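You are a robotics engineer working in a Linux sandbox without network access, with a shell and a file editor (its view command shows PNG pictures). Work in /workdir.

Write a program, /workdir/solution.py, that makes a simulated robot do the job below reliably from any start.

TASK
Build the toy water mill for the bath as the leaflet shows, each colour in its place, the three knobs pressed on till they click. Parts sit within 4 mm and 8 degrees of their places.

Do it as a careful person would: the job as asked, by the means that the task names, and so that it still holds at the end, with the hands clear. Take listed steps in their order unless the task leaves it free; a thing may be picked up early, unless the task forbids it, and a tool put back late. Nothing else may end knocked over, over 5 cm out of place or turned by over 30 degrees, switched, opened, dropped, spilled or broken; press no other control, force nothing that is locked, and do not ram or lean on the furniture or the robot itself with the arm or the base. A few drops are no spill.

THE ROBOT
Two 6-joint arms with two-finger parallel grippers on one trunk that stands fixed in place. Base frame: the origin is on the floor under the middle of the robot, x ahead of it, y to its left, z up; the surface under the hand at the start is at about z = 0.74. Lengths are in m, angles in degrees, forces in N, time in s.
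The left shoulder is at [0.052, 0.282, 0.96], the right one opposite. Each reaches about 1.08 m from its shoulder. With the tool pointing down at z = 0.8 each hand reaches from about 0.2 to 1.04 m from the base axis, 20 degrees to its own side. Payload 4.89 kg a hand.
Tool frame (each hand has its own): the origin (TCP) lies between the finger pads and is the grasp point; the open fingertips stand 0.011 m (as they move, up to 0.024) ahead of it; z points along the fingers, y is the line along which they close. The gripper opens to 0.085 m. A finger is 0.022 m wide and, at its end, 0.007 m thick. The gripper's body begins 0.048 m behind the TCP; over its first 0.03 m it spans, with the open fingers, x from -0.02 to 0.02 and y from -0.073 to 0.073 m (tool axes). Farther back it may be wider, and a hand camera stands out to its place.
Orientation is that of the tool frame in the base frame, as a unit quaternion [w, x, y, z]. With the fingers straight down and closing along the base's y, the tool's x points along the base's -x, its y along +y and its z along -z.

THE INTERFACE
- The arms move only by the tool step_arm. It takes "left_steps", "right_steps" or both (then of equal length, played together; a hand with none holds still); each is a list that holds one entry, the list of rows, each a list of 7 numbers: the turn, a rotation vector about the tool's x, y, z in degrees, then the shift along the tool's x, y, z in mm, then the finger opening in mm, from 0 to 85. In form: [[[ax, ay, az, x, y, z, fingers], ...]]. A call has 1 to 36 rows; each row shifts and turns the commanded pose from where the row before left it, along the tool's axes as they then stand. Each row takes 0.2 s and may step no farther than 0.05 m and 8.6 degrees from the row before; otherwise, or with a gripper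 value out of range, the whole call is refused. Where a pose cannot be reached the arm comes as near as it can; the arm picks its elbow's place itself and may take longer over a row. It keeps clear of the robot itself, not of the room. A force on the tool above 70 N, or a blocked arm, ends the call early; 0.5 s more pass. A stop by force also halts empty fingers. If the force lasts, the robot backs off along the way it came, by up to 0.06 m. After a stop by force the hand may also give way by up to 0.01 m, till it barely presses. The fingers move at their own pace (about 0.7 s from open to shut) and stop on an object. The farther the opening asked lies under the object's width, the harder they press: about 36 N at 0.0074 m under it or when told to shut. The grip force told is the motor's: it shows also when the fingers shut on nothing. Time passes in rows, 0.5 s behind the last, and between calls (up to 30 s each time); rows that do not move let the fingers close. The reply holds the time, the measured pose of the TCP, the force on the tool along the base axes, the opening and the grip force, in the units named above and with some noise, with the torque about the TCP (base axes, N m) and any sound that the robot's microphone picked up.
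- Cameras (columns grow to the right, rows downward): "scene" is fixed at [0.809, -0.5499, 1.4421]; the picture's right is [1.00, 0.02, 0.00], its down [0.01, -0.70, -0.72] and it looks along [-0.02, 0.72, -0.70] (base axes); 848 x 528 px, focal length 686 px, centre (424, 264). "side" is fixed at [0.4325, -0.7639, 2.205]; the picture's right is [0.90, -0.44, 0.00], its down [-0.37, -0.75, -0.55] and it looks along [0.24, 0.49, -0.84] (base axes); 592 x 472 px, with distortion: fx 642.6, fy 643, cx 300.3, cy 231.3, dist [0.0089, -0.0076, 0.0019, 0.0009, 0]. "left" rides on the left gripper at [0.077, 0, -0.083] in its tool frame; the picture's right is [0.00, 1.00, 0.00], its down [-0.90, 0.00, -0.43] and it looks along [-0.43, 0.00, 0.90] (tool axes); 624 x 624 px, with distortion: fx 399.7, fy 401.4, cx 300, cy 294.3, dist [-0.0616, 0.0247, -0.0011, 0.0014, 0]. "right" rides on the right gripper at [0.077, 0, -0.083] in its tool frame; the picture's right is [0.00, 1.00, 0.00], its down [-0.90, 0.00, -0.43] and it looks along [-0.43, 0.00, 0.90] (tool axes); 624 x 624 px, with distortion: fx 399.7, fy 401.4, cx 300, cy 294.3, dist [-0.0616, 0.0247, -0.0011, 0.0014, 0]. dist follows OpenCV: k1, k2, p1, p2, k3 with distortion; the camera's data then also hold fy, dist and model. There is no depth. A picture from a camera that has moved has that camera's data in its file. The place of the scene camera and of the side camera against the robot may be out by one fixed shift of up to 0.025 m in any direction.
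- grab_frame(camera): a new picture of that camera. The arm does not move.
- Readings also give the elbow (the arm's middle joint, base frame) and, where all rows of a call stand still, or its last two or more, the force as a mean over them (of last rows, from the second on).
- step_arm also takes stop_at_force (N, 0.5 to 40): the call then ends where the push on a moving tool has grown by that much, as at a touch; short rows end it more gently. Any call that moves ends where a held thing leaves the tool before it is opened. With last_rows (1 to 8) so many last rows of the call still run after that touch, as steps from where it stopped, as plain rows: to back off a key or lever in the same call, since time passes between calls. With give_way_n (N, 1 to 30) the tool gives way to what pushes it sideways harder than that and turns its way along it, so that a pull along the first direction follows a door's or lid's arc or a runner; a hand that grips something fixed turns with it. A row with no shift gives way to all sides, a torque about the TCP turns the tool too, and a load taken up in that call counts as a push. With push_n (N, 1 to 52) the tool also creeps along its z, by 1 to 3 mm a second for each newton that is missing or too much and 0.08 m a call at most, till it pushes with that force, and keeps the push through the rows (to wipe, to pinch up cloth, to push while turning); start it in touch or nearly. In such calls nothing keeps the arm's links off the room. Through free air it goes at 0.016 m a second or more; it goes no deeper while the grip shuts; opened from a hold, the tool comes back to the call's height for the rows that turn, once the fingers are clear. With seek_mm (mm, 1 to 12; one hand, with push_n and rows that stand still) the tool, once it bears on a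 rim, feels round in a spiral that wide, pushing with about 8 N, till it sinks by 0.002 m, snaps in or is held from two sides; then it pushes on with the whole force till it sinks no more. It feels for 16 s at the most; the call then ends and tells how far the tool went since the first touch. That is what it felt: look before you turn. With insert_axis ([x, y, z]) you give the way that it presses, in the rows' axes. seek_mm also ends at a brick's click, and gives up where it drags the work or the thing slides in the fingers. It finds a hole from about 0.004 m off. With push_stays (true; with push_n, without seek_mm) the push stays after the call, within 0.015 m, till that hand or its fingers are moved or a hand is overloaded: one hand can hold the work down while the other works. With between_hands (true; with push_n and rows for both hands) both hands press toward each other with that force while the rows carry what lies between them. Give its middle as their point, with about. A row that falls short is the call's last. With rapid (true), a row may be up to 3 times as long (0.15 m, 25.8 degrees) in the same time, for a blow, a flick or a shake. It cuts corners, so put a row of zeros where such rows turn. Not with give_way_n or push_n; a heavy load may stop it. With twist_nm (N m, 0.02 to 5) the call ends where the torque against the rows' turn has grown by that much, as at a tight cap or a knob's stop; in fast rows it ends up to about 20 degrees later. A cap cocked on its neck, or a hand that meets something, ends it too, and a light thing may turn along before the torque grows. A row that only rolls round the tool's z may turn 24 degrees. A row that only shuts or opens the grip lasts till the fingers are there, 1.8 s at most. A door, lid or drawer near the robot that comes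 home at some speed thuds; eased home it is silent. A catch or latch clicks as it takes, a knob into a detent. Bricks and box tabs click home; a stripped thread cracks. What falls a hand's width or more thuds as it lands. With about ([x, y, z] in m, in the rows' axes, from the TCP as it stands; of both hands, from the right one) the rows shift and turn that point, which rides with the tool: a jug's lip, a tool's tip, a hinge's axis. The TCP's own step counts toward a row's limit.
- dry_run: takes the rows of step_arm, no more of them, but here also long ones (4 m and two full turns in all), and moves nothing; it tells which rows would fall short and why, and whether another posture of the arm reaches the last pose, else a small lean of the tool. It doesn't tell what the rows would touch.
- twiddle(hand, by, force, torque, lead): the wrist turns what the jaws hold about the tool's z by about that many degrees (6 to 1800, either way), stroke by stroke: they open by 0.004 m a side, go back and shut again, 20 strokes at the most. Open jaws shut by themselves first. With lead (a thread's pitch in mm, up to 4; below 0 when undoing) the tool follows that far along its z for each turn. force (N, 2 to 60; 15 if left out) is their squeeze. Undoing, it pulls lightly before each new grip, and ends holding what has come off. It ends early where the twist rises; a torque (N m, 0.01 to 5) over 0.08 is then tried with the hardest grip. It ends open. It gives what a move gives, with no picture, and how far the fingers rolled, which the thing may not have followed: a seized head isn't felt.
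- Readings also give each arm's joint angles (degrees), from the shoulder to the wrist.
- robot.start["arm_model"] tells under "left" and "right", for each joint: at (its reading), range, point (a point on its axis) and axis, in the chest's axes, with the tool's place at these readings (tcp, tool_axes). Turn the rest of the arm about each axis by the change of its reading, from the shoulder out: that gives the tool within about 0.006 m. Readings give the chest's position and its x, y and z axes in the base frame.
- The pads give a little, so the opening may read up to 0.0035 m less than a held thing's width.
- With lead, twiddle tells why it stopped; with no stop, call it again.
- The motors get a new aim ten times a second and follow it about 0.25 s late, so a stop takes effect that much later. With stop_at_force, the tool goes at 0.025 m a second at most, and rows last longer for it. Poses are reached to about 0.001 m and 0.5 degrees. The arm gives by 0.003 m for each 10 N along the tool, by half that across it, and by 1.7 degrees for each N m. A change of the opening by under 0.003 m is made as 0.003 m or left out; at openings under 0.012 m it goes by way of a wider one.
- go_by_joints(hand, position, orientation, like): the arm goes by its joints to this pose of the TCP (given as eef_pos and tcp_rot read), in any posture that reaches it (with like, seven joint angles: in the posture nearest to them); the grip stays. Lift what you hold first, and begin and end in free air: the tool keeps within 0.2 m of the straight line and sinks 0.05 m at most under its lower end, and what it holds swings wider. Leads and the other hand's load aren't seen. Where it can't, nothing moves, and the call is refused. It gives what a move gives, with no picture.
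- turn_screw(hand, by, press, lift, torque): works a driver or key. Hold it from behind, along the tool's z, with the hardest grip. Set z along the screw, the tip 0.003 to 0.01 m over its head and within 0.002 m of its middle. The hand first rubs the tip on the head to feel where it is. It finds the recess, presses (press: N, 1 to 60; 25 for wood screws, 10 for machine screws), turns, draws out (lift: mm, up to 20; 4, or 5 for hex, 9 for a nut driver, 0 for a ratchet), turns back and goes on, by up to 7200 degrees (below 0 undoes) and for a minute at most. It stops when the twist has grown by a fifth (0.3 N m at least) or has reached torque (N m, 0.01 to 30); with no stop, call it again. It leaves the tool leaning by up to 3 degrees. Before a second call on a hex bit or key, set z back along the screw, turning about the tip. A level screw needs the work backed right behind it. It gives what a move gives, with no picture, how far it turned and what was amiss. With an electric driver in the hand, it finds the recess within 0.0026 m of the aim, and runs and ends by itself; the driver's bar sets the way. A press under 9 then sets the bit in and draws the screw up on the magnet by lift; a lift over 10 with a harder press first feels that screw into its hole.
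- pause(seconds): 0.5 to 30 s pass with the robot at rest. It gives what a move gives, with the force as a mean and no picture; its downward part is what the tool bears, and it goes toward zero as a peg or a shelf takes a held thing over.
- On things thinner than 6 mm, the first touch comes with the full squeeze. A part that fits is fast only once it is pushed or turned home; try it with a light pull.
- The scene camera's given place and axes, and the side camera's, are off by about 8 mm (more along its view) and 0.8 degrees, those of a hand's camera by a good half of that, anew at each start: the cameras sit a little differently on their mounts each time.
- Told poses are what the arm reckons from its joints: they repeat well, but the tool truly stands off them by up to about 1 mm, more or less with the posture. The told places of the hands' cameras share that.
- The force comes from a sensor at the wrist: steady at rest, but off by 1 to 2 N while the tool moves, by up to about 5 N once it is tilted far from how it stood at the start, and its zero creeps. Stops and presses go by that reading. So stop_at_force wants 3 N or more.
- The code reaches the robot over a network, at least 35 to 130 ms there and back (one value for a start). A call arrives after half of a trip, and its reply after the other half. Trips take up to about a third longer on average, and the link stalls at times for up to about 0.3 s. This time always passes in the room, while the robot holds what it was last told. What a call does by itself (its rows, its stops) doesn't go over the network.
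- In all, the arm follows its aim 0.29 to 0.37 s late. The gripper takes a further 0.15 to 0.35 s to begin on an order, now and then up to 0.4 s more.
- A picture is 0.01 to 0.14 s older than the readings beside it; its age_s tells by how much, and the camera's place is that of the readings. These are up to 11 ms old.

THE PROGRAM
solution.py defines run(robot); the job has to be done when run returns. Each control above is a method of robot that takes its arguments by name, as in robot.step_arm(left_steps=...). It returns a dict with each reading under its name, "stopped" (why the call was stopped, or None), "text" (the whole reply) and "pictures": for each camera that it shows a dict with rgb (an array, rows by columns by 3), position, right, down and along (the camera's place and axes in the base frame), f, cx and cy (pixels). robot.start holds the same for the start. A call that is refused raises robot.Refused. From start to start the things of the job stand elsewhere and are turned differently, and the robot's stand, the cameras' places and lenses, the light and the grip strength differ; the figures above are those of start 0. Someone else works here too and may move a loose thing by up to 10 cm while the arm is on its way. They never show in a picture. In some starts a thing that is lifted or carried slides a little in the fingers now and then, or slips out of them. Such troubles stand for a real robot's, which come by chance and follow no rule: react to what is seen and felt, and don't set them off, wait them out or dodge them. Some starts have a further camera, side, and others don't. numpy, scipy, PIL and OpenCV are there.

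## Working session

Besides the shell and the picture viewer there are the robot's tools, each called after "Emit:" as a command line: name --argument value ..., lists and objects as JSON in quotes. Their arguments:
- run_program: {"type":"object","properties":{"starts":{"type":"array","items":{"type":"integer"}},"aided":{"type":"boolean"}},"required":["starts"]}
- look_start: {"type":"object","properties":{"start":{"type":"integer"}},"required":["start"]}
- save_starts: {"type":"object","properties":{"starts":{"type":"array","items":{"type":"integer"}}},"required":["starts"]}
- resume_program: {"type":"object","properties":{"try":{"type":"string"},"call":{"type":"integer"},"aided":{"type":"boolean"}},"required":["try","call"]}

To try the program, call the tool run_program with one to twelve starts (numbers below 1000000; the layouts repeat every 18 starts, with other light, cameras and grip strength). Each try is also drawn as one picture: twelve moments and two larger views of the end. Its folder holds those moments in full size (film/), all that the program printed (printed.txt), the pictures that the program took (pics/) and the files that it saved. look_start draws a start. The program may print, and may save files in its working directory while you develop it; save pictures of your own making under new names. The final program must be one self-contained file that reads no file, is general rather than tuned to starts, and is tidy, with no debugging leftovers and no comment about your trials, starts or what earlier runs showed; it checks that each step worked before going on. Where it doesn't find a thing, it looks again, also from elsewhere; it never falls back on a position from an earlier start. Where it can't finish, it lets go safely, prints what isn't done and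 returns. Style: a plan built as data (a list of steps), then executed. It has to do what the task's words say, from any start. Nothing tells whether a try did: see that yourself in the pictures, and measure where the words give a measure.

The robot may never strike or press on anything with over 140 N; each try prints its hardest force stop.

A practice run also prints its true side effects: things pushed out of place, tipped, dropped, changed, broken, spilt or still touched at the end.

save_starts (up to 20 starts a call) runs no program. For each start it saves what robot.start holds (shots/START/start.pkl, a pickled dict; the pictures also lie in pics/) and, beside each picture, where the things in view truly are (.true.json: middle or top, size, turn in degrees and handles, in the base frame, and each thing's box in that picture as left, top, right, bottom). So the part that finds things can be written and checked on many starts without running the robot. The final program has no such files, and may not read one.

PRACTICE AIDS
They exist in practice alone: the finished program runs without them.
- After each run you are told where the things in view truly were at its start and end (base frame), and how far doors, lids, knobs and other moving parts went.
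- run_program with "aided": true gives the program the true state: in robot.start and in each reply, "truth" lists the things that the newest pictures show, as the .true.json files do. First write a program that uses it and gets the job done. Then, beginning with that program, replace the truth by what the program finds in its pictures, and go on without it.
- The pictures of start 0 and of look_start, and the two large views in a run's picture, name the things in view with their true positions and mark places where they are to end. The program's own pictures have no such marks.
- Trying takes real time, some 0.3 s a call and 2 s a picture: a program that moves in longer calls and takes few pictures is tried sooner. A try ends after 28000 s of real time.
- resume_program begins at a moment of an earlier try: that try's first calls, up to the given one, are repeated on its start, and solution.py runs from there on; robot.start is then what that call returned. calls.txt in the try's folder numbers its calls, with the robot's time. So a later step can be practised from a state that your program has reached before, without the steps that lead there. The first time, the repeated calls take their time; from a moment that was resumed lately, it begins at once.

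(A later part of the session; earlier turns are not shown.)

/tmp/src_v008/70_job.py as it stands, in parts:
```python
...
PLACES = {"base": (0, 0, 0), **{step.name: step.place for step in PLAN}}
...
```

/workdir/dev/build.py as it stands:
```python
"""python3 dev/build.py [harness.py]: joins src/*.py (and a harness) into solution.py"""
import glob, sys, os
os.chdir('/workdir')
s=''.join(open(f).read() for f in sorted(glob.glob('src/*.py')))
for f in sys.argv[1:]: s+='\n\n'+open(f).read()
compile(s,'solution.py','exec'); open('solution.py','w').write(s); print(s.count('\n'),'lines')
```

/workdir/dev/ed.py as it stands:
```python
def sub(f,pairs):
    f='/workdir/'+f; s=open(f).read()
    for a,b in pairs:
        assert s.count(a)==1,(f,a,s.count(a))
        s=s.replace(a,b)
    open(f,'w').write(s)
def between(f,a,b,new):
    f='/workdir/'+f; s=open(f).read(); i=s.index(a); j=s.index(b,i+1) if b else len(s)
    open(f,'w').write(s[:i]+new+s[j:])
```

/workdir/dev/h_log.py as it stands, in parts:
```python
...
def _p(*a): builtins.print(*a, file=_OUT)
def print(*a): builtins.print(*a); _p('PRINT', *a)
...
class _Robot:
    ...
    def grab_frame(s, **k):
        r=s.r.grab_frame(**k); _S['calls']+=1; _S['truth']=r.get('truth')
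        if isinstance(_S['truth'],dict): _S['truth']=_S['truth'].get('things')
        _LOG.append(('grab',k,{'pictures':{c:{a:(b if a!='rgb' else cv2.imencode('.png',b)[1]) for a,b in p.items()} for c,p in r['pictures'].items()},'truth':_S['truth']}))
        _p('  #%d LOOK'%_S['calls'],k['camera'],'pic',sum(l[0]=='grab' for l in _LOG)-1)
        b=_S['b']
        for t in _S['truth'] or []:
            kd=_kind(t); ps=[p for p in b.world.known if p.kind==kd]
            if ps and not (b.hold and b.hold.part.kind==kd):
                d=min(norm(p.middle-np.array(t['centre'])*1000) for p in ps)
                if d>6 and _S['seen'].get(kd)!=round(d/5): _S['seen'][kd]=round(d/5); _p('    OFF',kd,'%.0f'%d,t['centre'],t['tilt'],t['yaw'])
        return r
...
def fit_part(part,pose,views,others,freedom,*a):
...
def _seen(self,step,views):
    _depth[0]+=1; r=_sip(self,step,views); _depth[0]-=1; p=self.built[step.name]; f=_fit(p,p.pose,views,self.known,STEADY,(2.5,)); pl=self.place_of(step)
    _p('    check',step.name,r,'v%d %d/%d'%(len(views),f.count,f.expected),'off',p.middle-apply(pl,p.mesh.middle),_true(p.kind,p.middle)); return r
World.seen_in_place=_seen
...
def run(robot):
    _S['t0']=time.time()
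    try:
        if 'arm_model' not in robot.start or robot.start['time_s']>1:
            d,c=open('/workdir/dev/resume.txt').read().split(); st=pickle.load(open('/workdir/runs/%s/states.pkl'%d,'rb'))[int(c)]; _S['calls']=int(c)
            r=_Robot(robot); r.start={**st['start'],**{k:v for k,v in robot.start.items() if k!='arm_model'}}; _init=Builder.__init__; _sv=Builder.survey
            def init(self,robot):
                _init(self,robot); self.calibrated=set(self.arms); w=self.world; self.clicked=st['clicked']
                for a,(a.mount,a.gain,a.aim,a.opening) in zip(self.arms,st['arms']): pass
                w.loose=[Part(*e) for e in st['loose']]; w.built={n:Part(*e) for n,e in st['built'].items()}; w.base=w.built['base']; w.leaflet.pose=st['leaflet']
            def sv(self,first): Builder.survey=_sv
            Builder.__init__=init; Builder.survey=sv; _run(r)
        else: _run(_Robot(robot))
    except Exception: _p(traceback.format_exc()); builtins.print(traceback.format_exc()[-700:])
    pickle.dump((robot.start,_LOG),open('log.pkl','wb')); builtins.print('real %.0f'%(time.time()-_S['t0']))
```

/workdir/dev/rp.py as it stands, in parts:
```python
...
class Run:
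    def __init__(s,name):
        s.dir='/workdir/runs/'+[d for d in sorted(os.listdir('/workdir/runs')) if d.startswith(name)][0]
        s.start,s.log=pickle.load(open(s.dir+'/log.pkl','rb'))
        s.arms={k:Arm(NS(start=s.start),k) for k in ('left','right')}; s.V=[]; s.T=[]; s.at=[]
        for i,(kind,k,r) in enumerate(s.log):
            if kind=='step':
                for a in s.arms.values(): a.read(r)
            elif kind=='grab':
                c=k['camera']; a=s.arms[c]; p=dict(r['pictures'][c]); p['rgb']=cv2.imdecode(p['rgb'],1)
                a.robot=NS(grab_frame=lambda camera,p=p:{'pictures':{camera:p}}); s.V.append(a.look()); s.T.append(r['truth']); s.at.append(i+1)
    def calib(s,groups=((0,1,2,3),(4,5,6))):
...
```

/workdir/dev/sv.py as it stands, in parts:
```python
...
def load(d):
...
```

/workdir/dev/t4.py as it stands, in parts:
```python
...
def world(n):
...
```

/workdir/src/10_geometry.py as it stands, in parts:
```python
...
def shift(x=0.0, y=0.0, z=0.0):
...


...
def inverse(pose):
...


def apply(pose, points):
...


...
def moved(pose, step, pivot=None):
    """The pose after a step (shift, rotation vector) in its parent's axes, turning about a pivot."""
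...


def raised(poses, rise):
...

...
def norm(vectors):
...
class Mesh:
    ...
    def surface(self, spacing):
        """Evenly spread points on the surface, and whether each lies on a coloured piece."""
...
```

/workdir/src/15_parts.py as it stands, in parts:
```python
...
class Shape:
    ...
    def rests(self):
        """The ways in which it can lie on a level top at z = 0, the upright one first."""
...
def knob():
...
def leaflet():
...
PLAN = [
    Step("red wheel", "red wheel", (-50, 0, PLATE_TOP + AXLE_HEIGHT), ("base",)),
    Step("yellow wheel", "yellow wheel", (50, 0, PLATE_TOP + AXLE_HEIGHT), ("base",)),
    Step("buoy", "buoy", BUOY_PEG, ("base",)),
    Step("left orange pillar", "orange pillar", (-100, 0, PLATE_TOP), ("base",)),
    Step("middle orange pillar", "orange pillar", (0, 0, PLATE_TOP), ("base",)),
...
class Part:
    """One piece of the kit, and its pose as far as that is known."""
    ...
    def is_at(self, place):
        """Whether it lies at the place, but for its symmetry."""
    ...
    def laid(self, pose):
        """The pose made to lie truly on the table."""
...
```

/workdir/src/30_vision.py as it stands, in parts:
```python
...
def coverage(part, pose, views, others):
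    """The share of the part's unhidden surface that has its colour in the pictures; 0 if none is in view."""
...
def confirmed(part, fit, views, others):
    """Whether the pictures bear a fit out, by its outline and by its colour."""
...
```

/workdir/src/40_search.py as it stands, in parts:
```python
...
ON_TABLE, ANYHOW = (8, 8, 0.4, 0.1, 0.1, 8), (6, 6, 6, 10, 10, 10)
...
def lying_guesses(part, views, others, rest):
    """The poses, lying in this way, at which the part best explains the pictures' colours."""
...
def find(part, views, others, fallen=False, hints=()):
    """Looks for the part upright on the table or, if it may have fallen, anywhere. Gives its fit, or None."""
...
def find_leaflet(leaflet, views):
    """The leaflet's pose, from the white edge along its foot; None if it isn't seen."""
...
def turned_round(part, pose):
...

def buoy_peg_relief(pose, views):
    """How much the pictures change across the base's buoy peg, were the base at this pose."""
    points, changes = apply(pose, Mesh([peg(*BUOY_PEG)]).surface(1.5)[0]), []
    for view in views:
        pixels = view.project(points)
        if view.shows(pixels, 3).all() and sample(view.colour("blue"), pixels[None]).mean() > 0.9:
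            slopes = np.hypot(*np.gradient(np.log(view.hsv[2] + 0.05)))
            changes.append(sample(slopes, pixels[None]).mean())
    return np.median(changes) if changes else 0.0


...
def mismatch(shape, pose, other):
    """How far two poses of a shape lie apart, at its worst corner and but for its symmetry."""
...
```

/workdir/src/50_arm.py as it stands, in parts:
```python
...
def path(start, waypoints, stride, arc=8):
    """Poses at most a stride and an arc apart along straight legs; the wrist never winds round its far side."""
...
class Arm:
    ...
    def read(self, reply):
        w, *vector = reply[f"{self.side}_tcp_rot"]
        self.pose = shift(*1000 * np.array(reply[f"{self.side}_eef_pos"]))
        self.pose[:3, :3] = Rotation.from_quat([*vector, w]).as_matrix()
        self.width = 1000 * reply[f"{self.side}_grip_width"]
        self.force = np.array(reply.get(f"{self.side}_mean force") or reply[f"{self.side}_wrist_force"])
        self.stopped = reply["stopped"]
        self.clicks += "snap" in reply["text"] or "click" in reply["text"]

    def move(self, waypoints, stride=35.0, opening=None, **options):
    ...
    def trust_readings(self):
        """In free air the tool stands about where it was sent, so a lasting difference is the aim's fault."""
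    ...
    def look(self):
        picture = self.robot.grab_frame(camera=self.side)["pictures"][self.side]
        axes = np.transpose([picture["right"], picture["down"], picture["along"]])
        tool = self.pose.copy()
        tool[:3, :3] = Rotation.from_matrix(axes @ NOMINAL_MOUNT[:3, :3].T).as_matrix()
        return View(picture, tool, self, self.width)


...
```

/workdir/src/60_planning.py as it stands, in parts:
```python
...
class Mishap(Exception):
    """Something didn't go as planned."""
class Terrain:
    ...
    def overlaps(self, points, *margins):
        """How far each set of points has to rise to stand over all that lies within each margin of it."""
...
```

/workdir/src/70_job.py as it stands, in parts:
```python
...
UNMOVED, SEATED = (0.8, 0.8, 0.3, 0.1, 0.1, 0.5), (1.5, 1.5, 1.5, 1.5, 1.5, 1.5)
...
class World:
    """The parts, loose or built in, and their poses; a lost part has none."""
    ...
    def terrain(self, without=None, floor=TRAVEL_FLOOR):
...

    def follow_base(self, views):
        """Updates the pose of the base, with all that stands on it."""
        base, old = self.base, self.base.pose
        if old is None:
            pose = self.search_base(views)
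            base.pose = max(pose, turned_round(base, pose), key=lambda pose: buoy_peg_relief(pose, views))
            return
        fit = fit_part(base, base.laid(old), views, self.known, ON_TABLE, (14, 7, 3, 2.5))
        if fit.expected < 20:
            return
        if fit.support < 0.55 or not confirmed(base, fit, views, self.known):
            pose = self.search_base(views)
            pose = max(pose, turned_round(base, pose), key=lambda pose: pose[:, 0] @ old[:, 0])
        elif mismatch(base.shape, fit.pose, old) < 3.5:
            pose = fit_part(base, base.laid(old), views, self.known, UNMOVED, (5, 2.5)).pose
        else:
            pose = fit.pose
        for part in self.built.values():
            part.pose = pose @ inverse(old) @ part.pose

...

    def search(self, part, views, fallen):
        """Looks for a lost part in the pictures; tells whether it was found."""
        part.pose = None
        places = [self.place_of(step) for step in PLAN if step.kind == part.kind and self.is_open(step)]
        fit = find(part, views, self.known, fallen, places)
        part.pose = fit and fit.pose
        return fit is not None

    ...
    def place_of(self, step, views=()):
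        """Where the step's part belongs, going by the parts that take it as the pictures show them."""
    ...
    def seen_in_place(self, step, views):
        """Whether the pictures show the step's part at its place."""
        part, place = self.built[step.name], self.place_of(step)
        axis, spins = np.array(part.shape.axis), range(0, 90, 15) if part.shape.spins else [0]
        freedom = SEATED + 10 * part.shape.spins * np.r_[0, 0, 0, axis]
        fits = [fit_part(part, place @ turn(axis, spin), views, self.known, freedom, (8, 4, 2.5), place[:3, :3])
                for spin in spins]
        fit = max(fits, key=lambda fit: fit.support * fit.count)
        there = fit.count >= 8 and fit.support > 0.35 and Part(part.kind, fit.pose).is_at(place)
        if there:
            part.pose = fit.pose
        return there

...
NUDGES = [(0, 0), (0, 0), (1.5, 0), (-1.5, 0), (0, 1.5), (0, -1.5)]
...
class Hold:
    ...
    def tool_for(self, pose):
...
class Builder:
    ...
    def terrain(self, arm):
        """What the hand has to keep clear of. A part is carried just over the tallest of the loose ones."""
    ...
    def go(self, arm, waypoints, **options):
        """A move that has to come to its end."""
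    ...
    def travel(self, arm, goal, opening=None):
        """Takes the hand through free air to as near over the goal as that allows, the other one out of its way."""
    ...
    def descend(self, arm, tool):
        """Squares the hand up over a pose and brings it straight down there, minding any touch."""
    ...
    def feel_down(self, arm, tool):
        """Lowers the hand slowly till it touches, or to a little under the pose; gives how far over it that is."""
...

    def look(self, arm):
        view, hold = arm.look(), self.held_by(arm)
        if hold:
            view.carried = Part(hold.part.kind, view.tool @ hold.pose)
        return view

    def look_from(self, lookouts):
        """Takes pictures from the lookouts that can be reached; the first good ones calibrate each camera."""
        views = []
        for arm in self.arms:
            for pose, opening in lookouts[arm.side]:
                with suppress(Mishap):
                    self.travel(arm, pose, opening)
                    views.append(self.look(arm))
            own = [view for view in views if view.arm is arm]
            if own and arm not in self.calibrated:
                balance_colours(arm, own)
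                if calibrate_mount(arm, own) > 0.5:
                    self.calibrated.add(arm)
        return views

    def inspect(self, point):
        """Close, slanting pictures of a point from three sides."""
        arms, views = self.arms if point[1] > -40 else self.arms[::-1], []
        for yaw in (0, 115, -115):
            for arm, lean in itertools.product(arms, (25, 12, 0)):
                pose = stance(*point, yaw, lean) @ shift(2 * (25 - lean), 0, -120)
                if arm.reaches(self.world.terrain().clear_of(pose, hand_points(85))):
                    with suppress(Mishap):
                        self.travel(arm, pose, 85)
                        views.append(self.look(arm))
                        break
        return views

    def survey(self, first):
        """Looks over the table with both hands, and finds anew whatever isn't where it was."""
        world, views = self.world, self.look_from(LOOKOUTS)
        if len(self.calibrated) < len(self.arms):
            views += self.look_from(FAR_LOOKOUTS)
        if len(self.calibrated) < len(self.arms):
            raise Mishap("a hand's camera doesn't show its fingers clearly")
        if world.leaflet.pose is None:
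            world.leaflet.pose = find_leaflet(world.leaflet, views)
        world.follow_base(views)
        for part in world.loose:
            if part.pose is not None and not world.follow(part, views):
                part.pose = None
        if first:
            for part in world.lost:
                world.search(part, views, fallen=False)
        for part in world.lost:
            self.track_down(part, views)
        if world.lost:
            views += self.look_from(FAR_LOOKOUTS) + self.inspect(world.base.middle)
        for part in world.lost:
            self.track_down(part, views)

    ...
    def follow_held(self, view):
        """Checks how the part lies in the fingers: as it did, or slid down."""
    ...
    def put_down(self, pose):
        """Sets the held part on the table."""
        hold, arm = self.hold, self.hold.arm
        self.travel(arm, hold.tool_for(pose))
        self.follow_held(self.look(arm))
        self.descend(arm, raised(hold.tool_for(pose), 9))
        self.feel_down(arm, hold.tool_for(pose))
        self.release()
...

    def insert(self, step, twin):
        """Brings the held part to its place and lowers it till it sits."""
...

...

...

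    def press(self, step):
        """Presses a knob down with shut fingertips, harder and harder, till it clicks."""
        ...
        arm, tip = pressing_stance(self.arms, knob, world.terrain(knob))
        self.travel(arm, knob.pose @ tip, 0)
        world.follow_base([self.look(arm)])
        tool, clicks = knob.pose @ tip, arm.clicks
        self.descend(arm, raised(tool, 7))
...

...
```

View /workdir/view/a.png

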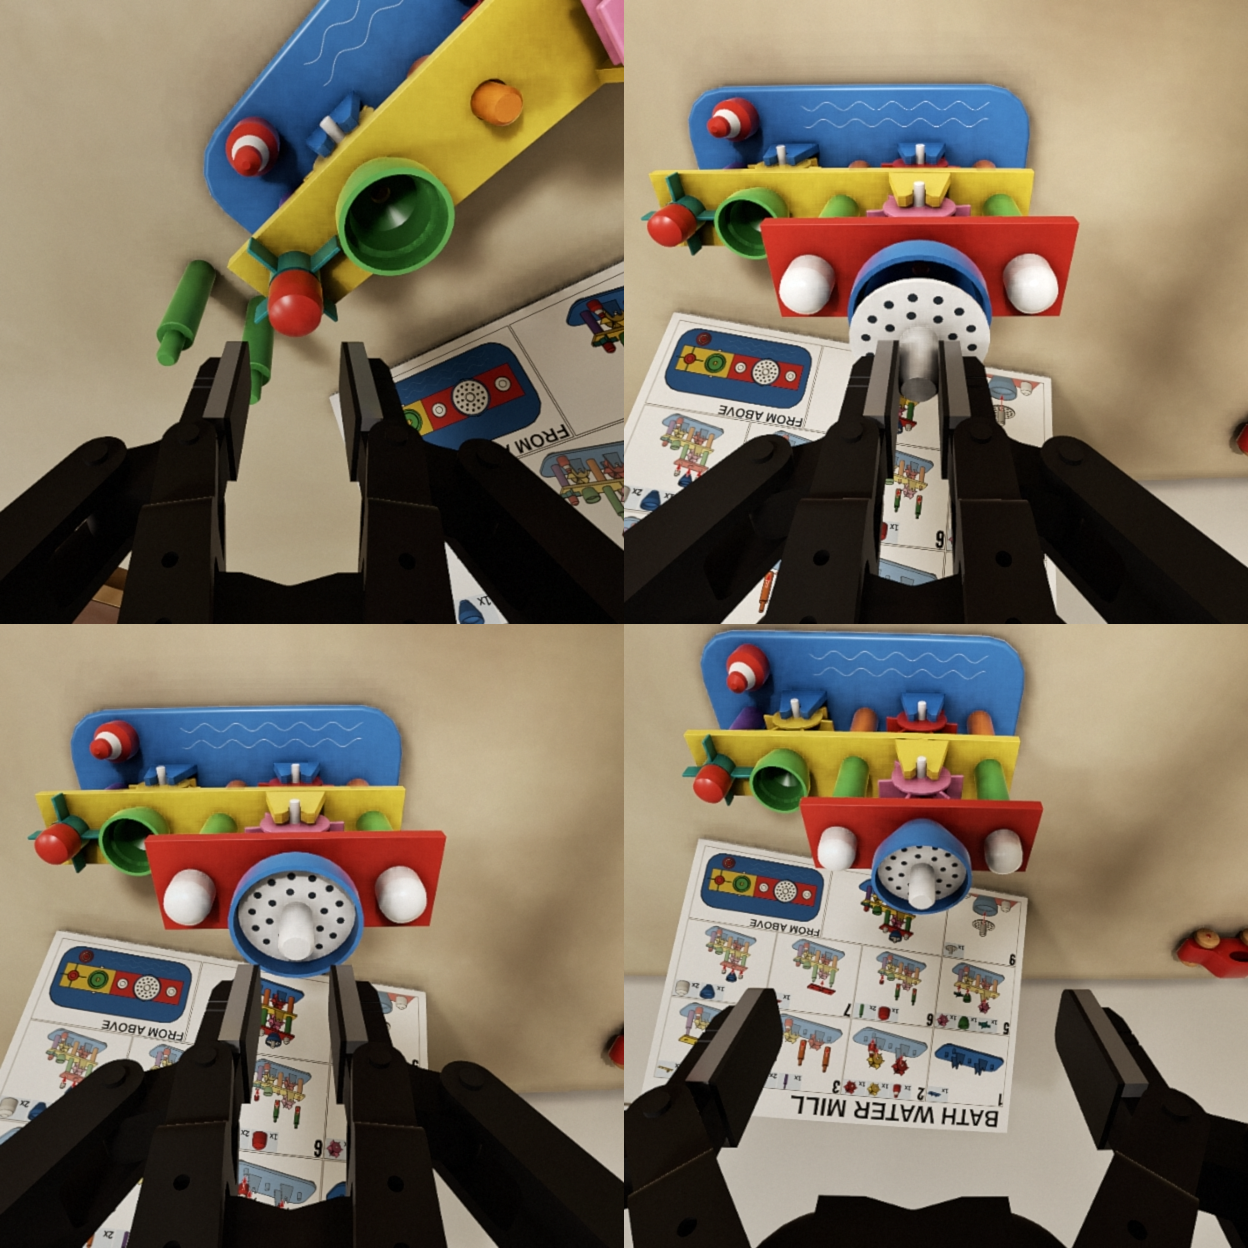

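```bash
cd /workdir; cat > /tmp/e2.py <<'E'
import sys; sys.path.insert(0,'/workdir/dev')
from ed import *
between('src/70_job.py','    def follow_base(self, views):','    def search(self, part, views, fallen):','''    def find_base(self, views):
        fit = find(self.base, views, self.known)
        if fit is None:
            raise Mishap("the base isn't seen")
        self.base.pose = max(fit.pose, turned_round(self.base, fit.pose), key=partial(buoy_peg_relief, views))

    def fit_base(self, pose, views):
        """The base's fit near a pose, with all that stands on it; None if the pictures don't bear it out."""
        change = pose @ inverse(self.base.pose)
        others = [Part(part.kind, change @ part.pose) if part in self.built.values() else part
                  for part in self.known if part is not self.base]
        fit = fit_part(self.base, pose, views, others, ON_TABLE, (14, 7, 3, 2.5))
        return fit if fit.support > 0.5 and confirmed(self.base, fit, views, others) else None

    def follow_base(self, views):
        """Updates the pose of the base and of all that stands on it, and looks for it if it has been moved."""
        base, old = self.base, self.base.laid(self.base.pose)
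        fit = self.fit_base(old, views)
        if fit is None and coverage(base, old, views, self.known) > 0.85:
            return
        if fit is None:
            beside = [part for part in self.known if part not in self.built.values()]
            guesses = [pose if pose[:, 0] @ old[:, 0] > 0 else turned_round(base, pose)
                       for pose in lying_guesses(base, views, beside, base.shape.rests[0])]
            fits = filter(None, (self.fit_base(pose, views) for pose in guesses))
            fit = max(fits, key=lambda fit: fit.count, default=None)
        if fit is None:
            raise Mishap("the base isn't seen")
        if mismatch(base.shape, fit.pose, old) < 3.5:
            fit = fit_part(base, old, views, self.known, UNMOVED, (5, 2.5))
        change = fit.pose @ inverse(base.pose)
        for part in self.built.values():
            part.pose = change @ part.pose

''')
sub('src/40_search.py',[('def buoy_peg_relief(pose, views):','def buoy_peg_relief(views, pose):')])
sub('src/70_job.py',[('''        world.follow_base(views)
        for part in world.loose:
''','''        if world.base.pose is None:
            world.find_base(views)
        world.follow_base(views)
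        for part in world.loose:
'''),
('''        there = fit.count >= 8 and fit.support > 0.35 and Part(part.kind, fit.pose).is_at(place)
''','''        there = fit.support > 0.35 if fit.expected >= 15 else coverage(part, fit.pose, views, self.known) > 0.6
        there = there and Part(part.kind, fit.pose).is_at(place)
'''),
('''        for yaw in (0, 115, -115):
            for arm, lean in itertools.product(arms, (25, 12, 0)):
''','''        for yaws in ((0,), (115, 80, 50), (-115, -80, -50)):
            for yaw, arm, lean in itertools.product(yaws, arms, (25, 12, 0)):
''')])
sub('src/50_arm.py',[('''        self.clicks += "snap" in reply["text"] or "click" in reply["text"]
''','''        self.listen(reply)

    def listen(self, reply):
        self.clicks += "snap" in reply["text"] or "click" in reply["text"]
'''),
('''        picture = self.robot.grab_frame(camera=self.side)["pictures"][self.side]
''','''        reply = self.robot.grab_frame(camera=self.side)
        self.listen(reply)
        picture = reply["pictures"][self.side]
''')])
sub('dev/rp.py',[("{'pictures':{camera:p}}","{'pictures':{camera:p},'text':''}")])
sub('dev/h_log.py',[("'v%d %d/%d'%(len(views),f.count,f.expected),'off'","'v%d %d/%d cov %.2f'%(len(views),f.count,f.expected,coverage(p,p.pose,views,self.known)),'off'"),
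("  _p('  #%d LOOK'%_S['calls'],k['camera'],'pic',sum(l[0]=='grab' for l in _LOG)-1)","  _p('  #%d LOOK'%_S['calls'],k['camera'],'pic',sum(l[0]=='grab' for l in _LOG)-1,*[l for l in r['text'].split('\\n') if 'heard' in l])")])
E
python3 /tmp/e2.py; python3 dev/build.py dev/h_log.py; cd dev; cat > m2.py <<'E'
from rp import *
R=Run('009_start3').calib(); st=pickle.load(open(R.dir+'/states.pkl','rb'))
print([r['text'] for k,_,r in R.log if k=='step'][3])
print(R.start['text'][:600])
s=st[139]; V=R.V[:7]; w=World()
w.leaflet.pose=find_leaflet(w.leaflet,V); w.find_base(V); print(w.base.middle); w.follow_base(V); print(w.base.middle)
# moved mill test
w.loose=[Part(*e) for e in s['loose']]; w.built={n:Part(*e) for n,e in s['built'].items()}; w.base=w.built['base']
i=[k for k,a in enumerate(R.at) if a<=139][-1]
for d in ((0,0,0),(3,2,0),(8,0,1),(0,12,0),(40,-30,8),(-60,60,-15)):
    old={n:p.pose for n,p in w.built.items()}; c=w.base.middle; M=moved(np.eye(4),np.r_[d[0],d[1],0,0,0,d[2]],c)
    for p in w.built.values(): p.pose=M@p.pose
    t=time.time()
    try: w.follow_base([R.V[i]]); print(d,w.base.middle-c,'%.1f'%(time.time()-t))
    except Mishap as e: print(d,e)
    for n,p in w.built.items(): p.pose=old[n]
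E
python3 m2.py
```

```text
1962 lines
time_s: 11.2
left_eef_pos: [0.8102, 0.3902, 1.0193]
left_tcp_rot: [0.187, -0.214, 0.958, 0.041]
left_wrist_force: [0.6, -1.1, -0.2]
left_mean force: [0.7, -0.63, 0.12]
left_torque: [0.18, 0.07, 0.04]
left_grip_width: 0.0851
left_gripper_force: 0.1
left_joint angles: [-5.7, 27.2, 0.0, 82.2, 130.4, 97.1, 18.2]
left_elbow: [0.2539, 0.4322, 1.338]
right_eef_pos: [0.5198, -0.4796, 1.0399]
right_tcp_rot: [0.0, 0.0, 1.0, 0.0]
right_wrist_force: [0.0, 0.1, 0.1]
right_mean force: [-0.22, 0.1, -0.04]
right_torque: [-0.02, 0.01, -0.01]
right_grip_width: 0.0851
right_gripper_force: 0.0
right_joint angles: [-24.2, -4.7, 0.0, 109.7, 105.0, 90.0, -24.2]
right_elbow: [0.031, -0.399, 1.384]
left joints allow a turn about the tool's z of: [190.0, -150.0]
chest position: [0.0001, 0.0, 0.9601]
chest axes: [[1.0, 0.0, 0.0], [0.0, 1.0, 0.0], [0.0, 0.0, 1.0]]
time_s: 0.0
left_eef_pos: [0.6136, 0.2444, 1.0457]
left_tcp_rot: [0.0, 0.0, 1.0, 0.0]
left_wrist_force: [0.0, 0.0, 0.0]
left_torque: [0.0, 0.0, 0.0]
left_grip_width: 0.0851
left_gripper_force: 0.0
left_joint angles: [4.3, 11.3, 0.0, 91.8, 103.1, 90.0, 4.3]
left_elbow: [0.1432, 0.407, 1.3769]
right_eef_pos: [0.5712, -0.2756, 1.0145]
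right_tcp_rot: [0.0, 0.0, 1.0, 0.0]
right_wrist_force: [0.0, 0.0, 0.0]
right_torque: [0.0, 0.0, 0.0]
right_grip_width: 0.0851
right_gripper_force: 0.2
right_joint angles: [1.2, 5.8, 0.0, 103.0, 108.8, 90.0, 1.2]
right_elbow: [0.1029, -0.4121, 1.383]
chest position: 
[892.65 133.73 767.85]
[892.62 133.71 767.91]
(0, 0, 0) [-0.    0.02  0.02] 0.1
(3, 2, 0) [ 0.    0.02 -0.02] 0.0
(8, 0, 1) [-0.01  0.   -0.03] 0.0
(0, 12, 0) [-0.    0.01 -0.02] 0.0
(40, -30, 8) the base isn't seen
(-60, 60, -15) the base isn't seen
```

```bash
cd /workdir/dev; cat > m2.py <<'E'
from rp import *
R=Run('009_start3').calib(); st=pickle.load(open(R.dir+'/states.pkl','rb'))
def world(s,upto):
    w=World(); w.leaflet.pose=s['leaflet']; w.base.pose=s['built']['base'][1]; w.loose=[]
    for step in PLAN[:upto]: w.built[step.name]=Part(step.kind,w.base.pose@shift(*step.place))
    return w
full=[i for i in range(126,140)]
for upto,V in ((11,R.V[78:85]),(18,R.V[126:133]),(11,[R.V[74]]),(11,[R.V[76]]),(17,[R.V[122]]),(6,[R.V[37]])):
  w=world(st[139],upto); print(upto,len(V))
  for d in ((0,0,0),(20,0,1),(40,-30,8),(-60,60,-15)):
    old={n:p.pose for n,p in w.built.items()}; c=w.base.middle; M=moved(np.eye(4),np.r_[d[0],d[1],0,0,0,d[2]],c)
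    for p in w.built.values(): p.pose=M@p.pose
    t=time.time()
    try: w.follow_base(V); print('  ',d,w.base.middle-c,'%.1f'%(time.time()-t))
    except Mishap as e: print('  ',d,e)
    for n,p in w.built.items(): p.pose=old[n]
E
python3 m2.py
```

```text
11 7
   (0, 0, 0) [-0.2  -0.08 -0.05] 0.6
   (20, 0, 1) [-0.08 -0.05 -0.2 ] 0.3
   (40, -30, 8) [-0.16  7.44  0.02] 1.5
   (-60, 60, -15) [-0.16  7.44  0.02] 1.4
18 7
   (0, 0, 0) [ 0.04 -0.11 -0.05] 0.5
   (20, 0, 1) [ 0.16 -0.09 -0.23] 0.2
   (40, -30, 8) the base isn't seen
   (-60, 60, -15) the base isn't seen
11 1
   (0, 0, 0) [-0.06  0.2   0.07] 0.1
   (20, 0, 1) the base isn't seen
   (40, -30, 8) the base isn't seen
   (-60, 60, -15) [-60.  60.   0.] 0.0
11 1
   (0, 0, 0) [-0.15  0.33  0.06] 0.1
   (20, 0, 1) the base isn't seen
   (40, -30, 8) the base isn't seen
   (-60, 60, -15) [-60.  60.   0.] 0.0
17 1
   (0, 0, 0) [-0.55  0.05 -0.04] 0.1
   (20, 0, 1) [-0.71  0.33 -0.2 ] 0.1
   (40, -30, 8) the base isn't seen
   (-60, 60, -15) the base isn't seen
6 1
   (0, 0, 0) [-0.3  -0.43 -0.04] 0.1
   (20, 0, 1) [ 3.51 -1.58 -0.08] 0.0
   (40, -30, 8) the base isn't seen
   (-60, 60, -15) the base isn't seen
```

```bash
cd /workdir; cat > /tmp/e3.py <<'E'
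import sys; sys.path.insert(0,'/workdir/dev')
from ed import *
between('src/70_job.py','    def fit_base(self, pose, views):','    def search(self, part, views, fallen):','''    def fit_base(self, pose, views):
        """The base's fit near a pose, with all that stands on it; None if the pictures don't bear it out."""
        for _ in range(3):
            change = pose @ inverse(self.base.pose)
            others = [Part(part.kind, change @ part.pose) if part in self.built.values() else part
                      for part in self.known if part is not self.base]
            fit = fit_part(self.base, pose, views, others, ON_TABLE, (14, 7, 3, 2.5))
            if mismatch(self.base.shape, fit.pose, pose) < 2:
                return fit if fit.support > 0.5 and confirmed(self.base, fit, views, others) else None
            pose = self.base.laid(fit.pose)
        return None

    def base_guesses(self, views):
        """Where the base may have been moved to, going by it and by the bridges that stand on it."""
        beside = [part for part in self.known if part not in self.built.values()]
        for name in self.built.keys() & {"base", "long bridge", "short bridge"}:
            deck, (x, y, z) = self.built[name], PLACES[name]
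            for pose in lying_guesses(deck, views, beside, shift(z=z)):
                pose = pose if pose[:, 0] @ self.base.pose[:, 0] > 0 else turned_round(deck, pose)
                yield pose @ shift(-x, -y, -z)

    def follow_base(self, views):
        """Updates the pose of the base and of all that stands on it, and looks for it if it has been moved."""
        base, old = self.base, self.base.laid(self.base.pose)
        fit = self.fit_base(old, views)
        if fit is None:
            fits = filter(None, (self.fit_base(pose, views) for pose in self.base_guesses(views)))
            fit = max(fits, key=lambda fit: fit.count, default=None)
        if fit is None:
            raise Mishap("the base isn't seen")
        if mismatch(base.shape, fit.pose, old) < 3.5:
            fit = fit_part(base, old, views, self.known, UNMOVED, (5, 2.5))
        change = fit.pose @ inverse(base.pose)
        for part in self.built.values():
            part.pose = change @ part.pose

''')
E
python3 /tmp/e3.py; cd dev; python3 m2.py
```

```text
11 7
   (0, 0, 0) [-0.2  -0.08 -0.05] 0.6
   (20, 0, 1) [-0.12 -0.05 -0.19] 0.5
   (40, -30, 8) [-0.14 -0.05 -0.18] 5.9
   (-60, 60, -15) [-0.14 -0.05 -0.18] 5.9
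18 7
   (0, 0, 0) [ 0.04 -0.11 -0.05] 0.5
   (20, 0, 1) [ 0.13 -0.1  -0.2 ] 0.5
   (40, -30, 8) [ 0.11 -0.1  -0.2 ] 9.1
   (-60, 60, -15) [ 0.11 -0.1  -0.2 ] 9.5
11 1
   (0, 0, 0) [-0.06  0.2   0.07] 0.1
   (20, 0, 1) [-0.11  0.19  0.06] 0.1
   (40, -30, 8) [-0.09  0.18  0.06] 1.0
   (-60, 60, -15) [-0.09  0.18  0.06] 0.9
11 1
   (0, 0, 0) [-0.15  0.33  0.06] 0.1
   (20, 0, 1) [-0.15  0.36  0.06] 0.1
   (40, -30, 8) [-0.18  0.36  0.06] 0.9
   (-60, 60, -15) [-0.18  0.36  0.06] 0.8
17 1
   (0, 0, 0) [-0.55  0.05 -0.04] 0.1
   (20, 0, 1) [-0.56  0.04 -0.07] 0.1
   (40, -30, 8) [-0.57  0.05 -0.07] 1.8
   (-60, 60, -15) [-0.57  0.05 -0.07] 1.9
6 1
   (0, 0, 0) [-0.3  -0.43 -0.04] 0.1
   (20, 0, 1) [-0.27 -0.49 -0.14] 0.1
   (40, -30, 8) the base isn't seen
   (-60, 60, -15) the base isn't seen
```

```bash
cd /workdir; cat > /tmp/e4.py <<'E'
import sys; sys.path.insert(0,'/workdir/dev')
from ed import *
between('src/70_job.py','    def insert(self, step, twin):','    def press(self, step):','''    def hover(self, arm, goal, opening=None):
        """Brings the hand over a pose that depends on where the mill stands, and gives its picture from there."""
        for _ in range(3):
            tool = goal()
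            self.travel(arm, tool, opening)
            view = self.look(arm)
            self.world.follow_base([view])
            if norm((goal() - tool)[:3, 3]) < 12:
                return view
        raise Mishap("the mill doesn't stay where it is")

    def insert(self, step, twin):
        """Brings the held part to its place and lowers it till it sits."""
        world, hold, arm = self.world, self.hold, self.hold.arm

        def goal(*views):
            return hold.tool_for(world.place_of(step, views) @ twin)

        overview = self.hover(arm, goal)
        tool = goal(overview)
        depth = world.terrain().overlaps(apply(world.place_of(step), hold.part.mesh.surface(2)[0]), 4)[0]
        for nudge in NUDGES:
            self.descend(arm, raised(tool, depth + 10))
            arm.trust_readings()
            views = [overview, self.look(arm)]
            world.follow_base(views[1:])
            before, tool = tool, goal(*views)
            if norm((tool - before)[:2, 3]) > 10:
                raise Mishap(f"the {step.name} isn't over its place")
            aimed = shift(*nudge) @ tool
            self.go(arm, [raised(aimed, depth + 4)], stride=4)
            short = self.feel_down(arm, aimed)
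            if short < (4.5 if step.clicks else 2.5):
                return
            self.go(arm, [raised(arm.aim, depth + 10 - short)], stride=6)
        self.failed_tools.append(tool)
        raise Mishap(f"the {step.name} doesn't go into its place")

''')
sub('src/70_job.py',[('''        self.travel(arm, knob.pose @ tip, 0)
        world.follow_base([self.look(arm)])
''','''        self.hover(arm, lambda: knob.pose @ tip, 0)
'''),
('''            view.carried = Part(hold.part.kind, view.tool @ hold.pose)
        return view
''','''            view.carried = Part(hold.part.kind, view.tool @ hold.pose)
            self.follow_held(view)
        return view
'''),
('''        self.follow_held(self.look(arm))
        self.descend(arm, raised(hold''','''        self.look(arm)
        self.descend(arm, raised(hold'''),
('''    def look(self, arm):
        view, hold''','''    def look(self, arm):
        """A picture from the hand, which also updates how a part lies in its fingers."""
        view, hold'''),
])
E
python3 /tmp/e4.py; python3 dev/build.py dev/h_log.py
```

```text
1979 lines
```

Emit:
run_program --starts '[1,2,7,8]' --aided true

```text
start 1: the program ran to its end; ended at 828 s after 359 calls; force stops 0; side effects: none; picture: runs/010_start1/film.png
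truly, at the start (base frame, m): water mill base middle [0.884, 0.16, 0.768], turned -89.0 degrees; orange mill pillar middle [0.873, 0.326, 0.789], turned -97.0 degrees; green mill pillar middle [0.935, -0.021, 0.786], turned -117.0 degrees; orange mill pillar middle [0.99, 0.356, 0.789], turned -73.0 degrees; green mill pillar middle [0.83, -0.038, 0.786], turned -103.0 degrees; purple mill pillar middle [0.888, 0.442, 0.794], turned -60.0 degrees; red paddle wheel middle [0.786, 0.461, 0.766], turned -85.0 degrees; yellow paddle wheel middle [0.653, 0.339, 0.766], turned -100.0 degrees; pink paddle wheel middle [0.917, -0.095, 0.766], turned -108.0 degrees; long mill bridge middle [0.665, 0.158, 0.765], turned -83.0 degrees; short mill bridge middle [0.681, -0.072, 0.744], turned -105.0 degrees; mill spinner middle [0.767, -0.03, 0.747], turned -91.0 degrees; small mill funnel middle [0.824, -0.15, 0.758], turned -73.0 degrees; large mill funnel middle [0.787, 0.352, 0.762], turned -70.0 degrees; mill sieve middle [0.652, 0.439, 0.753], turned -56.0 degrees; toy buoy middle [0.787, 0.053, 0.763], turned -96.0 degrees
truly, at the end (base frame, m): water mill base middle [0.884, 0.161, 0.768], turned -89.0 degrees; orange mill pillar middle [0.882, 0.262, 0.803], turned -151.0 degrees; green mill pillar middle [0.882, 0.262, 0.882], turned -124.0 degrees; orange mill pillar middle [0.884, 0.162, 0.803], turned -133.0 degrees; green mill pillar middle [0.884, 0.162, 0.882], turned -155.0 degrees; purple mill pillar middle [0.885, 0.062, 0.808], turned -112.0 degrees; red paddle wheel middle [0.883, 0.212, 0.788], turned -89.0 degrees; yellow paddle wheel middle [0.883, 0.112, 0.788], turned -89.0 degrees; pink paddle wheel middle [0.884, 0.211, 0.87], turned -89.0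 degrees; long mill bridge middle [0.884, 0.162, 0.853], turned -89.0 degrees; short mill bridge middle [0.883, 0.212, 0.914], turned -89.0 degrees; mill spinner middle [0.885, 0.061, 0.843], turned -89.0 degrees; small mill funnel middle [0.885, 0.112, 0.846], turned -96.0 degrees; large mill funnel middle [0.883, 0.212, 0.932], turned -139.0 degrees; mill sieve middle [0.883, 0.213, 0.957], turned -67.0 degrees; toy buoy middle [0.841, 0.072, 0.778], turned -62.0 degrees
short bridge: the short bridge slipped out of the fingers
The water mill is built.
real 717

start 2: the program ran to its end; ended at 977 s after 375 calls; force stops 0; side effects: none; picture: runs/010_start2/film.png
truly, at the start (base frame, m): water mill base middle [0.87, 0.15, 0.768], turned -90.0 degrees; orange mill pillar middle [0.84, 0.347, 0.789], turned -82.0 degrees; green mill pillar middle [0.921, -0.025, 0.786], turned -100.0 degrees; orange mill pillar middle [0.896, 0.36, 0.789], turned -98.0 degrees; green mill pillar middle [0.873, -0.052, 0.786], turned -108.0 degrees; purple mill pillar middle [0.906, 0.418, 0.794], turned -102.0 degrees; red paddle wheel middle [0.922, 0.489, 0.766], turned -116.0 degrees; yellow paddle wheel middle [0.667, 0.323, 0.766], turned -102.0 degrees; pink paddle wheel middle [0.906, -0.16, 0.766], turned -90.0 degrees; long mill bridge middle [0.66, 0.133, 0.765], turned -100.0 degrees; short mill bridge middle [0.744, -0.162, 0.744], turned -83.0 degrees; mill spinner middle [0.773, -0.029, 0.747], turned -97.0 degrees; small mill funnel middle [0.824, -0.12, 0.758], turned -107.0 degrees; large mill funnel middle [0.771, 0.342, 0.762], turned -72.0 degrees; mill sieve middle [0.711, 0.473, 0.753], turned -52.0 degrees; toy buoy middle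 [0.761, 0.044, 0.763], turned -122.0 degrees
truly, at the end (base frame, m): water mill base middle [0.87, 0.15, 0.768], turned -90.0 degrees; orange mill pillar middle [0.869, 0.25, 0.803], turned -122.0 degrees; green mill pillar middle [0.921, -0.025, 0.786], turned -100.0 degrees; orange mill pillar middle [0.66, 0.341, 0.789], turned -73.0 degrees; green mill pillar middle [0.873, -0.052, 0.786], turned -108.0 degrees; purple mill pillar middle [0.906, 0.418, 0.794], turned -102.0 degrees; red paddle wheel middle [0.87, 0.2, 0.788], turned 90.0 degrees; yellow paddle wheel middle [0.871, 0.1, 0.788], turned -90.0 degrees; pink paddle wheel middle [0.906, -0.16, 0.766], turned -90.0 degrees; long mill bridge middle [0.66, 0.133, 0.765], turned -100.0 degrees; short mill bridge middle [0.744, -0.162, 0.744], turned -83.0 degrees; mill spinner middle [0.773, -0.029, 0.747], turned -97.0 degrees; small mill funnel middle [0.824, -0.12, 0.758], turned -107.0 degrees; large mill funnel middle [0.771, 0.342, 0.762], turned -72.0 degrees; mill sieve middle [0.711, 0.473, 0.753], turned -52.0 degrees; toy buoy middle [0.826, 0.062, 0.778], turned -53.0 degrees
middle orange pillar: the base isn't seen
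middle orange pillar: the base isn't seen
middle orange pillar: the base isn't seen
middle orange pillar: the base isn't seen
middle orange pillar: the base isn't seen
middle orange pillar: the base isn't seen
middle orange pillar: the base isn't seen
middle orange pillar: the base isn't seen
Not done: middle orange pillar, purple pillar, long bridge, pink wheel, spinner, small funnel, red knob, left green pillar, middle green pillar, short bridge, left white knob, middle white knob, large funnel, sieve
real 705

start 7: the program ran to its end; ended at 781 s after 331 calls; force stops 0; side effects: none; picture: runs/010_start7/film.png
truly, at the start (base frame, m): water mill base middle [0.919, 0.154, 0.768], turned -87.0 degrees; orange mill pillar middle [0.849, 0.338, 0.789], turned -60.0 degrees; green mill pillar middle [0.923, -0.052, 0.786], turned -107.0 degrees; orange mill pillar middle [0.874, 0.383, 0.789], turned -81.0 degrees; green mill pillar middle [0.873, -0.048, 0.786], turned -81.0 degrees; purple mill pillar middle [1.014, 0.325, 0.794], turned -126.0 degrees; red paddle wheel middle [0.876, 0.454, 0.766], turned -96.0 degrees; yellow paddle wheel middle [0.66, 0.339, 0.766], turned -109.0 degrees; pink paddle wheel middle [0.912, -0.132, 0.766], turned -64.0 degrees; long mill bridge middle [0.662, 0.166, 0.765], turned -93.0 degrees; short mill bridge middle [0.706, -0.051, 0.744], turned -91.0 degrees; mill spinner middle [0.808, -0.045, 0.747], turned -81.0 degrees; small mill funnel middle [0.828, -0.122, 0.758], turned -108.0 degrees; large mill funnel middle [0.76, 0.302, 0.762], turned -109.0 degrees; mill sieve middle [0.758, 0.421, 0.753], turned -57.0 degrees; toy buoy middle [0.741, 0.056, 0.763], turned -55.0 degrees
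truly, at the end (base frame, m): water mill base middle [0.919, 0.156, 0.768], turned -87.0 degrees; orange mill pillar middle [0.913, 0.256, 0.803], turned -134.0 degrees; green mill pillar middle [0.919, 0.156, 0.882], turned -155.0 degrees; orange mill pillar middle [0.919, 0.156, 0.803], turned -152.0 degrees; green mill pillar middle [0.914, 0.256, 0.882], turned -128.0 degrees; purple mill pillar middle [0.924, 0.056, 0.808], turned 178.0 degrees; red paddle wheel middle [0.916, 0.205, 0.788], turned 93.0 degrees; yellow paddle wheel middle [0.92, 0.106, 0.788], turned -87.0 degrees; pink paddle wheel middle [0.916, 0.205, 0.87], turned -87.0 degrees; long mill bridge middle [0.919, 0.155, 0.853], turned -87.0 degrees; short mill bridge middle [0.917, 0.206, 0.914], turned -87.0 degrees; mill spinner middle [0.924, 0.055, 0.843], turned -87.0 degrees; small mill funnel middle [0.922, 0.105, 0.846], turned -150.0 degrees; large mill funnel middle [0.917, 0.206, 0.932], turned -148.0 degrees; mill sieve middle [0.916, 0.207, 0.957], turned -79.0 degrees; toy buoy middle [0.879, 0.065, 0.778], turned 13.0 degrees
The water mill is built.
real 690

start 8: the program ran to its end; ended at 717 s after 317 calls; force stops 0; side effects: none; picture: runs/010_start8/film.png
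truly, at the start (base frame, m): water mill base middle [0.911, 0.152, 0.768], turned -81.0 degrees; orange mill pillar middle [0.834, 0.375, 0.789], turned -83.0 degrees; green mill pillar middle [0.974, -0.058, 0.786], turned -68.0 degrees; orange mill pillar middle [1.026, 0.28, 0.789], turned -75.0 degrees; green mill pillar middle [0.855, -0.052, 0.786], turned -113.0 degrees; purple mill pillar middle [0.944, 0.431, 0.794], turned -84.0 degrees; red paddle wheel middle [0.82, 0.473, 0.766], turned -115.0 degrees; yellow paddle wheel middle [0.646, 0.367, 0.766], turned -87.0 degrees; pink paddle wheel middle [0.92, -0.139, 0.766], turned -121.0 degrees; long mill bridge middle [0.675, 0.178, 0.765], turned -96.0 degrees; short mill bridge middle [0.673, -0.078, 0.744], turned -98.0 degrees; mill spinner middle [0.774, -0.061, 0.747], turned -105.0 degrees; small mill funnel middle [0.76, -0.137, 0.758], turned -87.0 degrees; large mill funnel middle [0.766, 0.316, 0.762], turned -85.0 degrees; mill sieve middle [0.695, 0.459, 0.753], turned -63.0 degrees; toy buoy middle [0.779, 0.065, 0.763], turned -66.0 degrees
truly, at the end (base frame, m): water mill base middle [0.91, 0.152, 0.768], turned -82.0 degrees; orange mill pillar middle [0.911, 0.152, 0.803], turned -155.0 degrees; green mill pillar middle [0.911, 0.151, 0.882], turned -45.0 degrees; orange mill pillar middle [0.896, 0.251, 0.803], turned -108.0 degrees; green mill pillar middle [0.896, 0.251, 0.882], turned -161.0 degrees; purple mill pillar middle [0.925, 0.053, 0.808], turned -134.0 degrees; red paddle wheel middle [0.903, 0.201, 0.788], turned -82.0 degrees; yellow paddle wheel middle [0.917, 0.102, 0.788], turned -82.0 degrees; pink paddle wheel middle [0.905, 0.201, 0.87], turned -82.0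 degrees; long mill bridge middle [0.911, 0.151, 0.853], turned -82.0 degrees; short mill bridge middle [0.903, 0.201, 0.914], turned -82.0 degrees; mill spinner middle [0.925, 0.052, 0.843], turned -82.0 degrees; small mill funnel middle [0.919, 0.101, 0.846], turned -113.0 degrees; large mill funnel middle [0.903, 0.201, 0.932], turned -136.0 degrees; mill sieve middle [0.902, 0.201, 0.957], turned -77.0 degrees; toy buoy middle [0.88, 0.059, 0.778], turned 6.0 degrees
The water mill is built.
real 629
```

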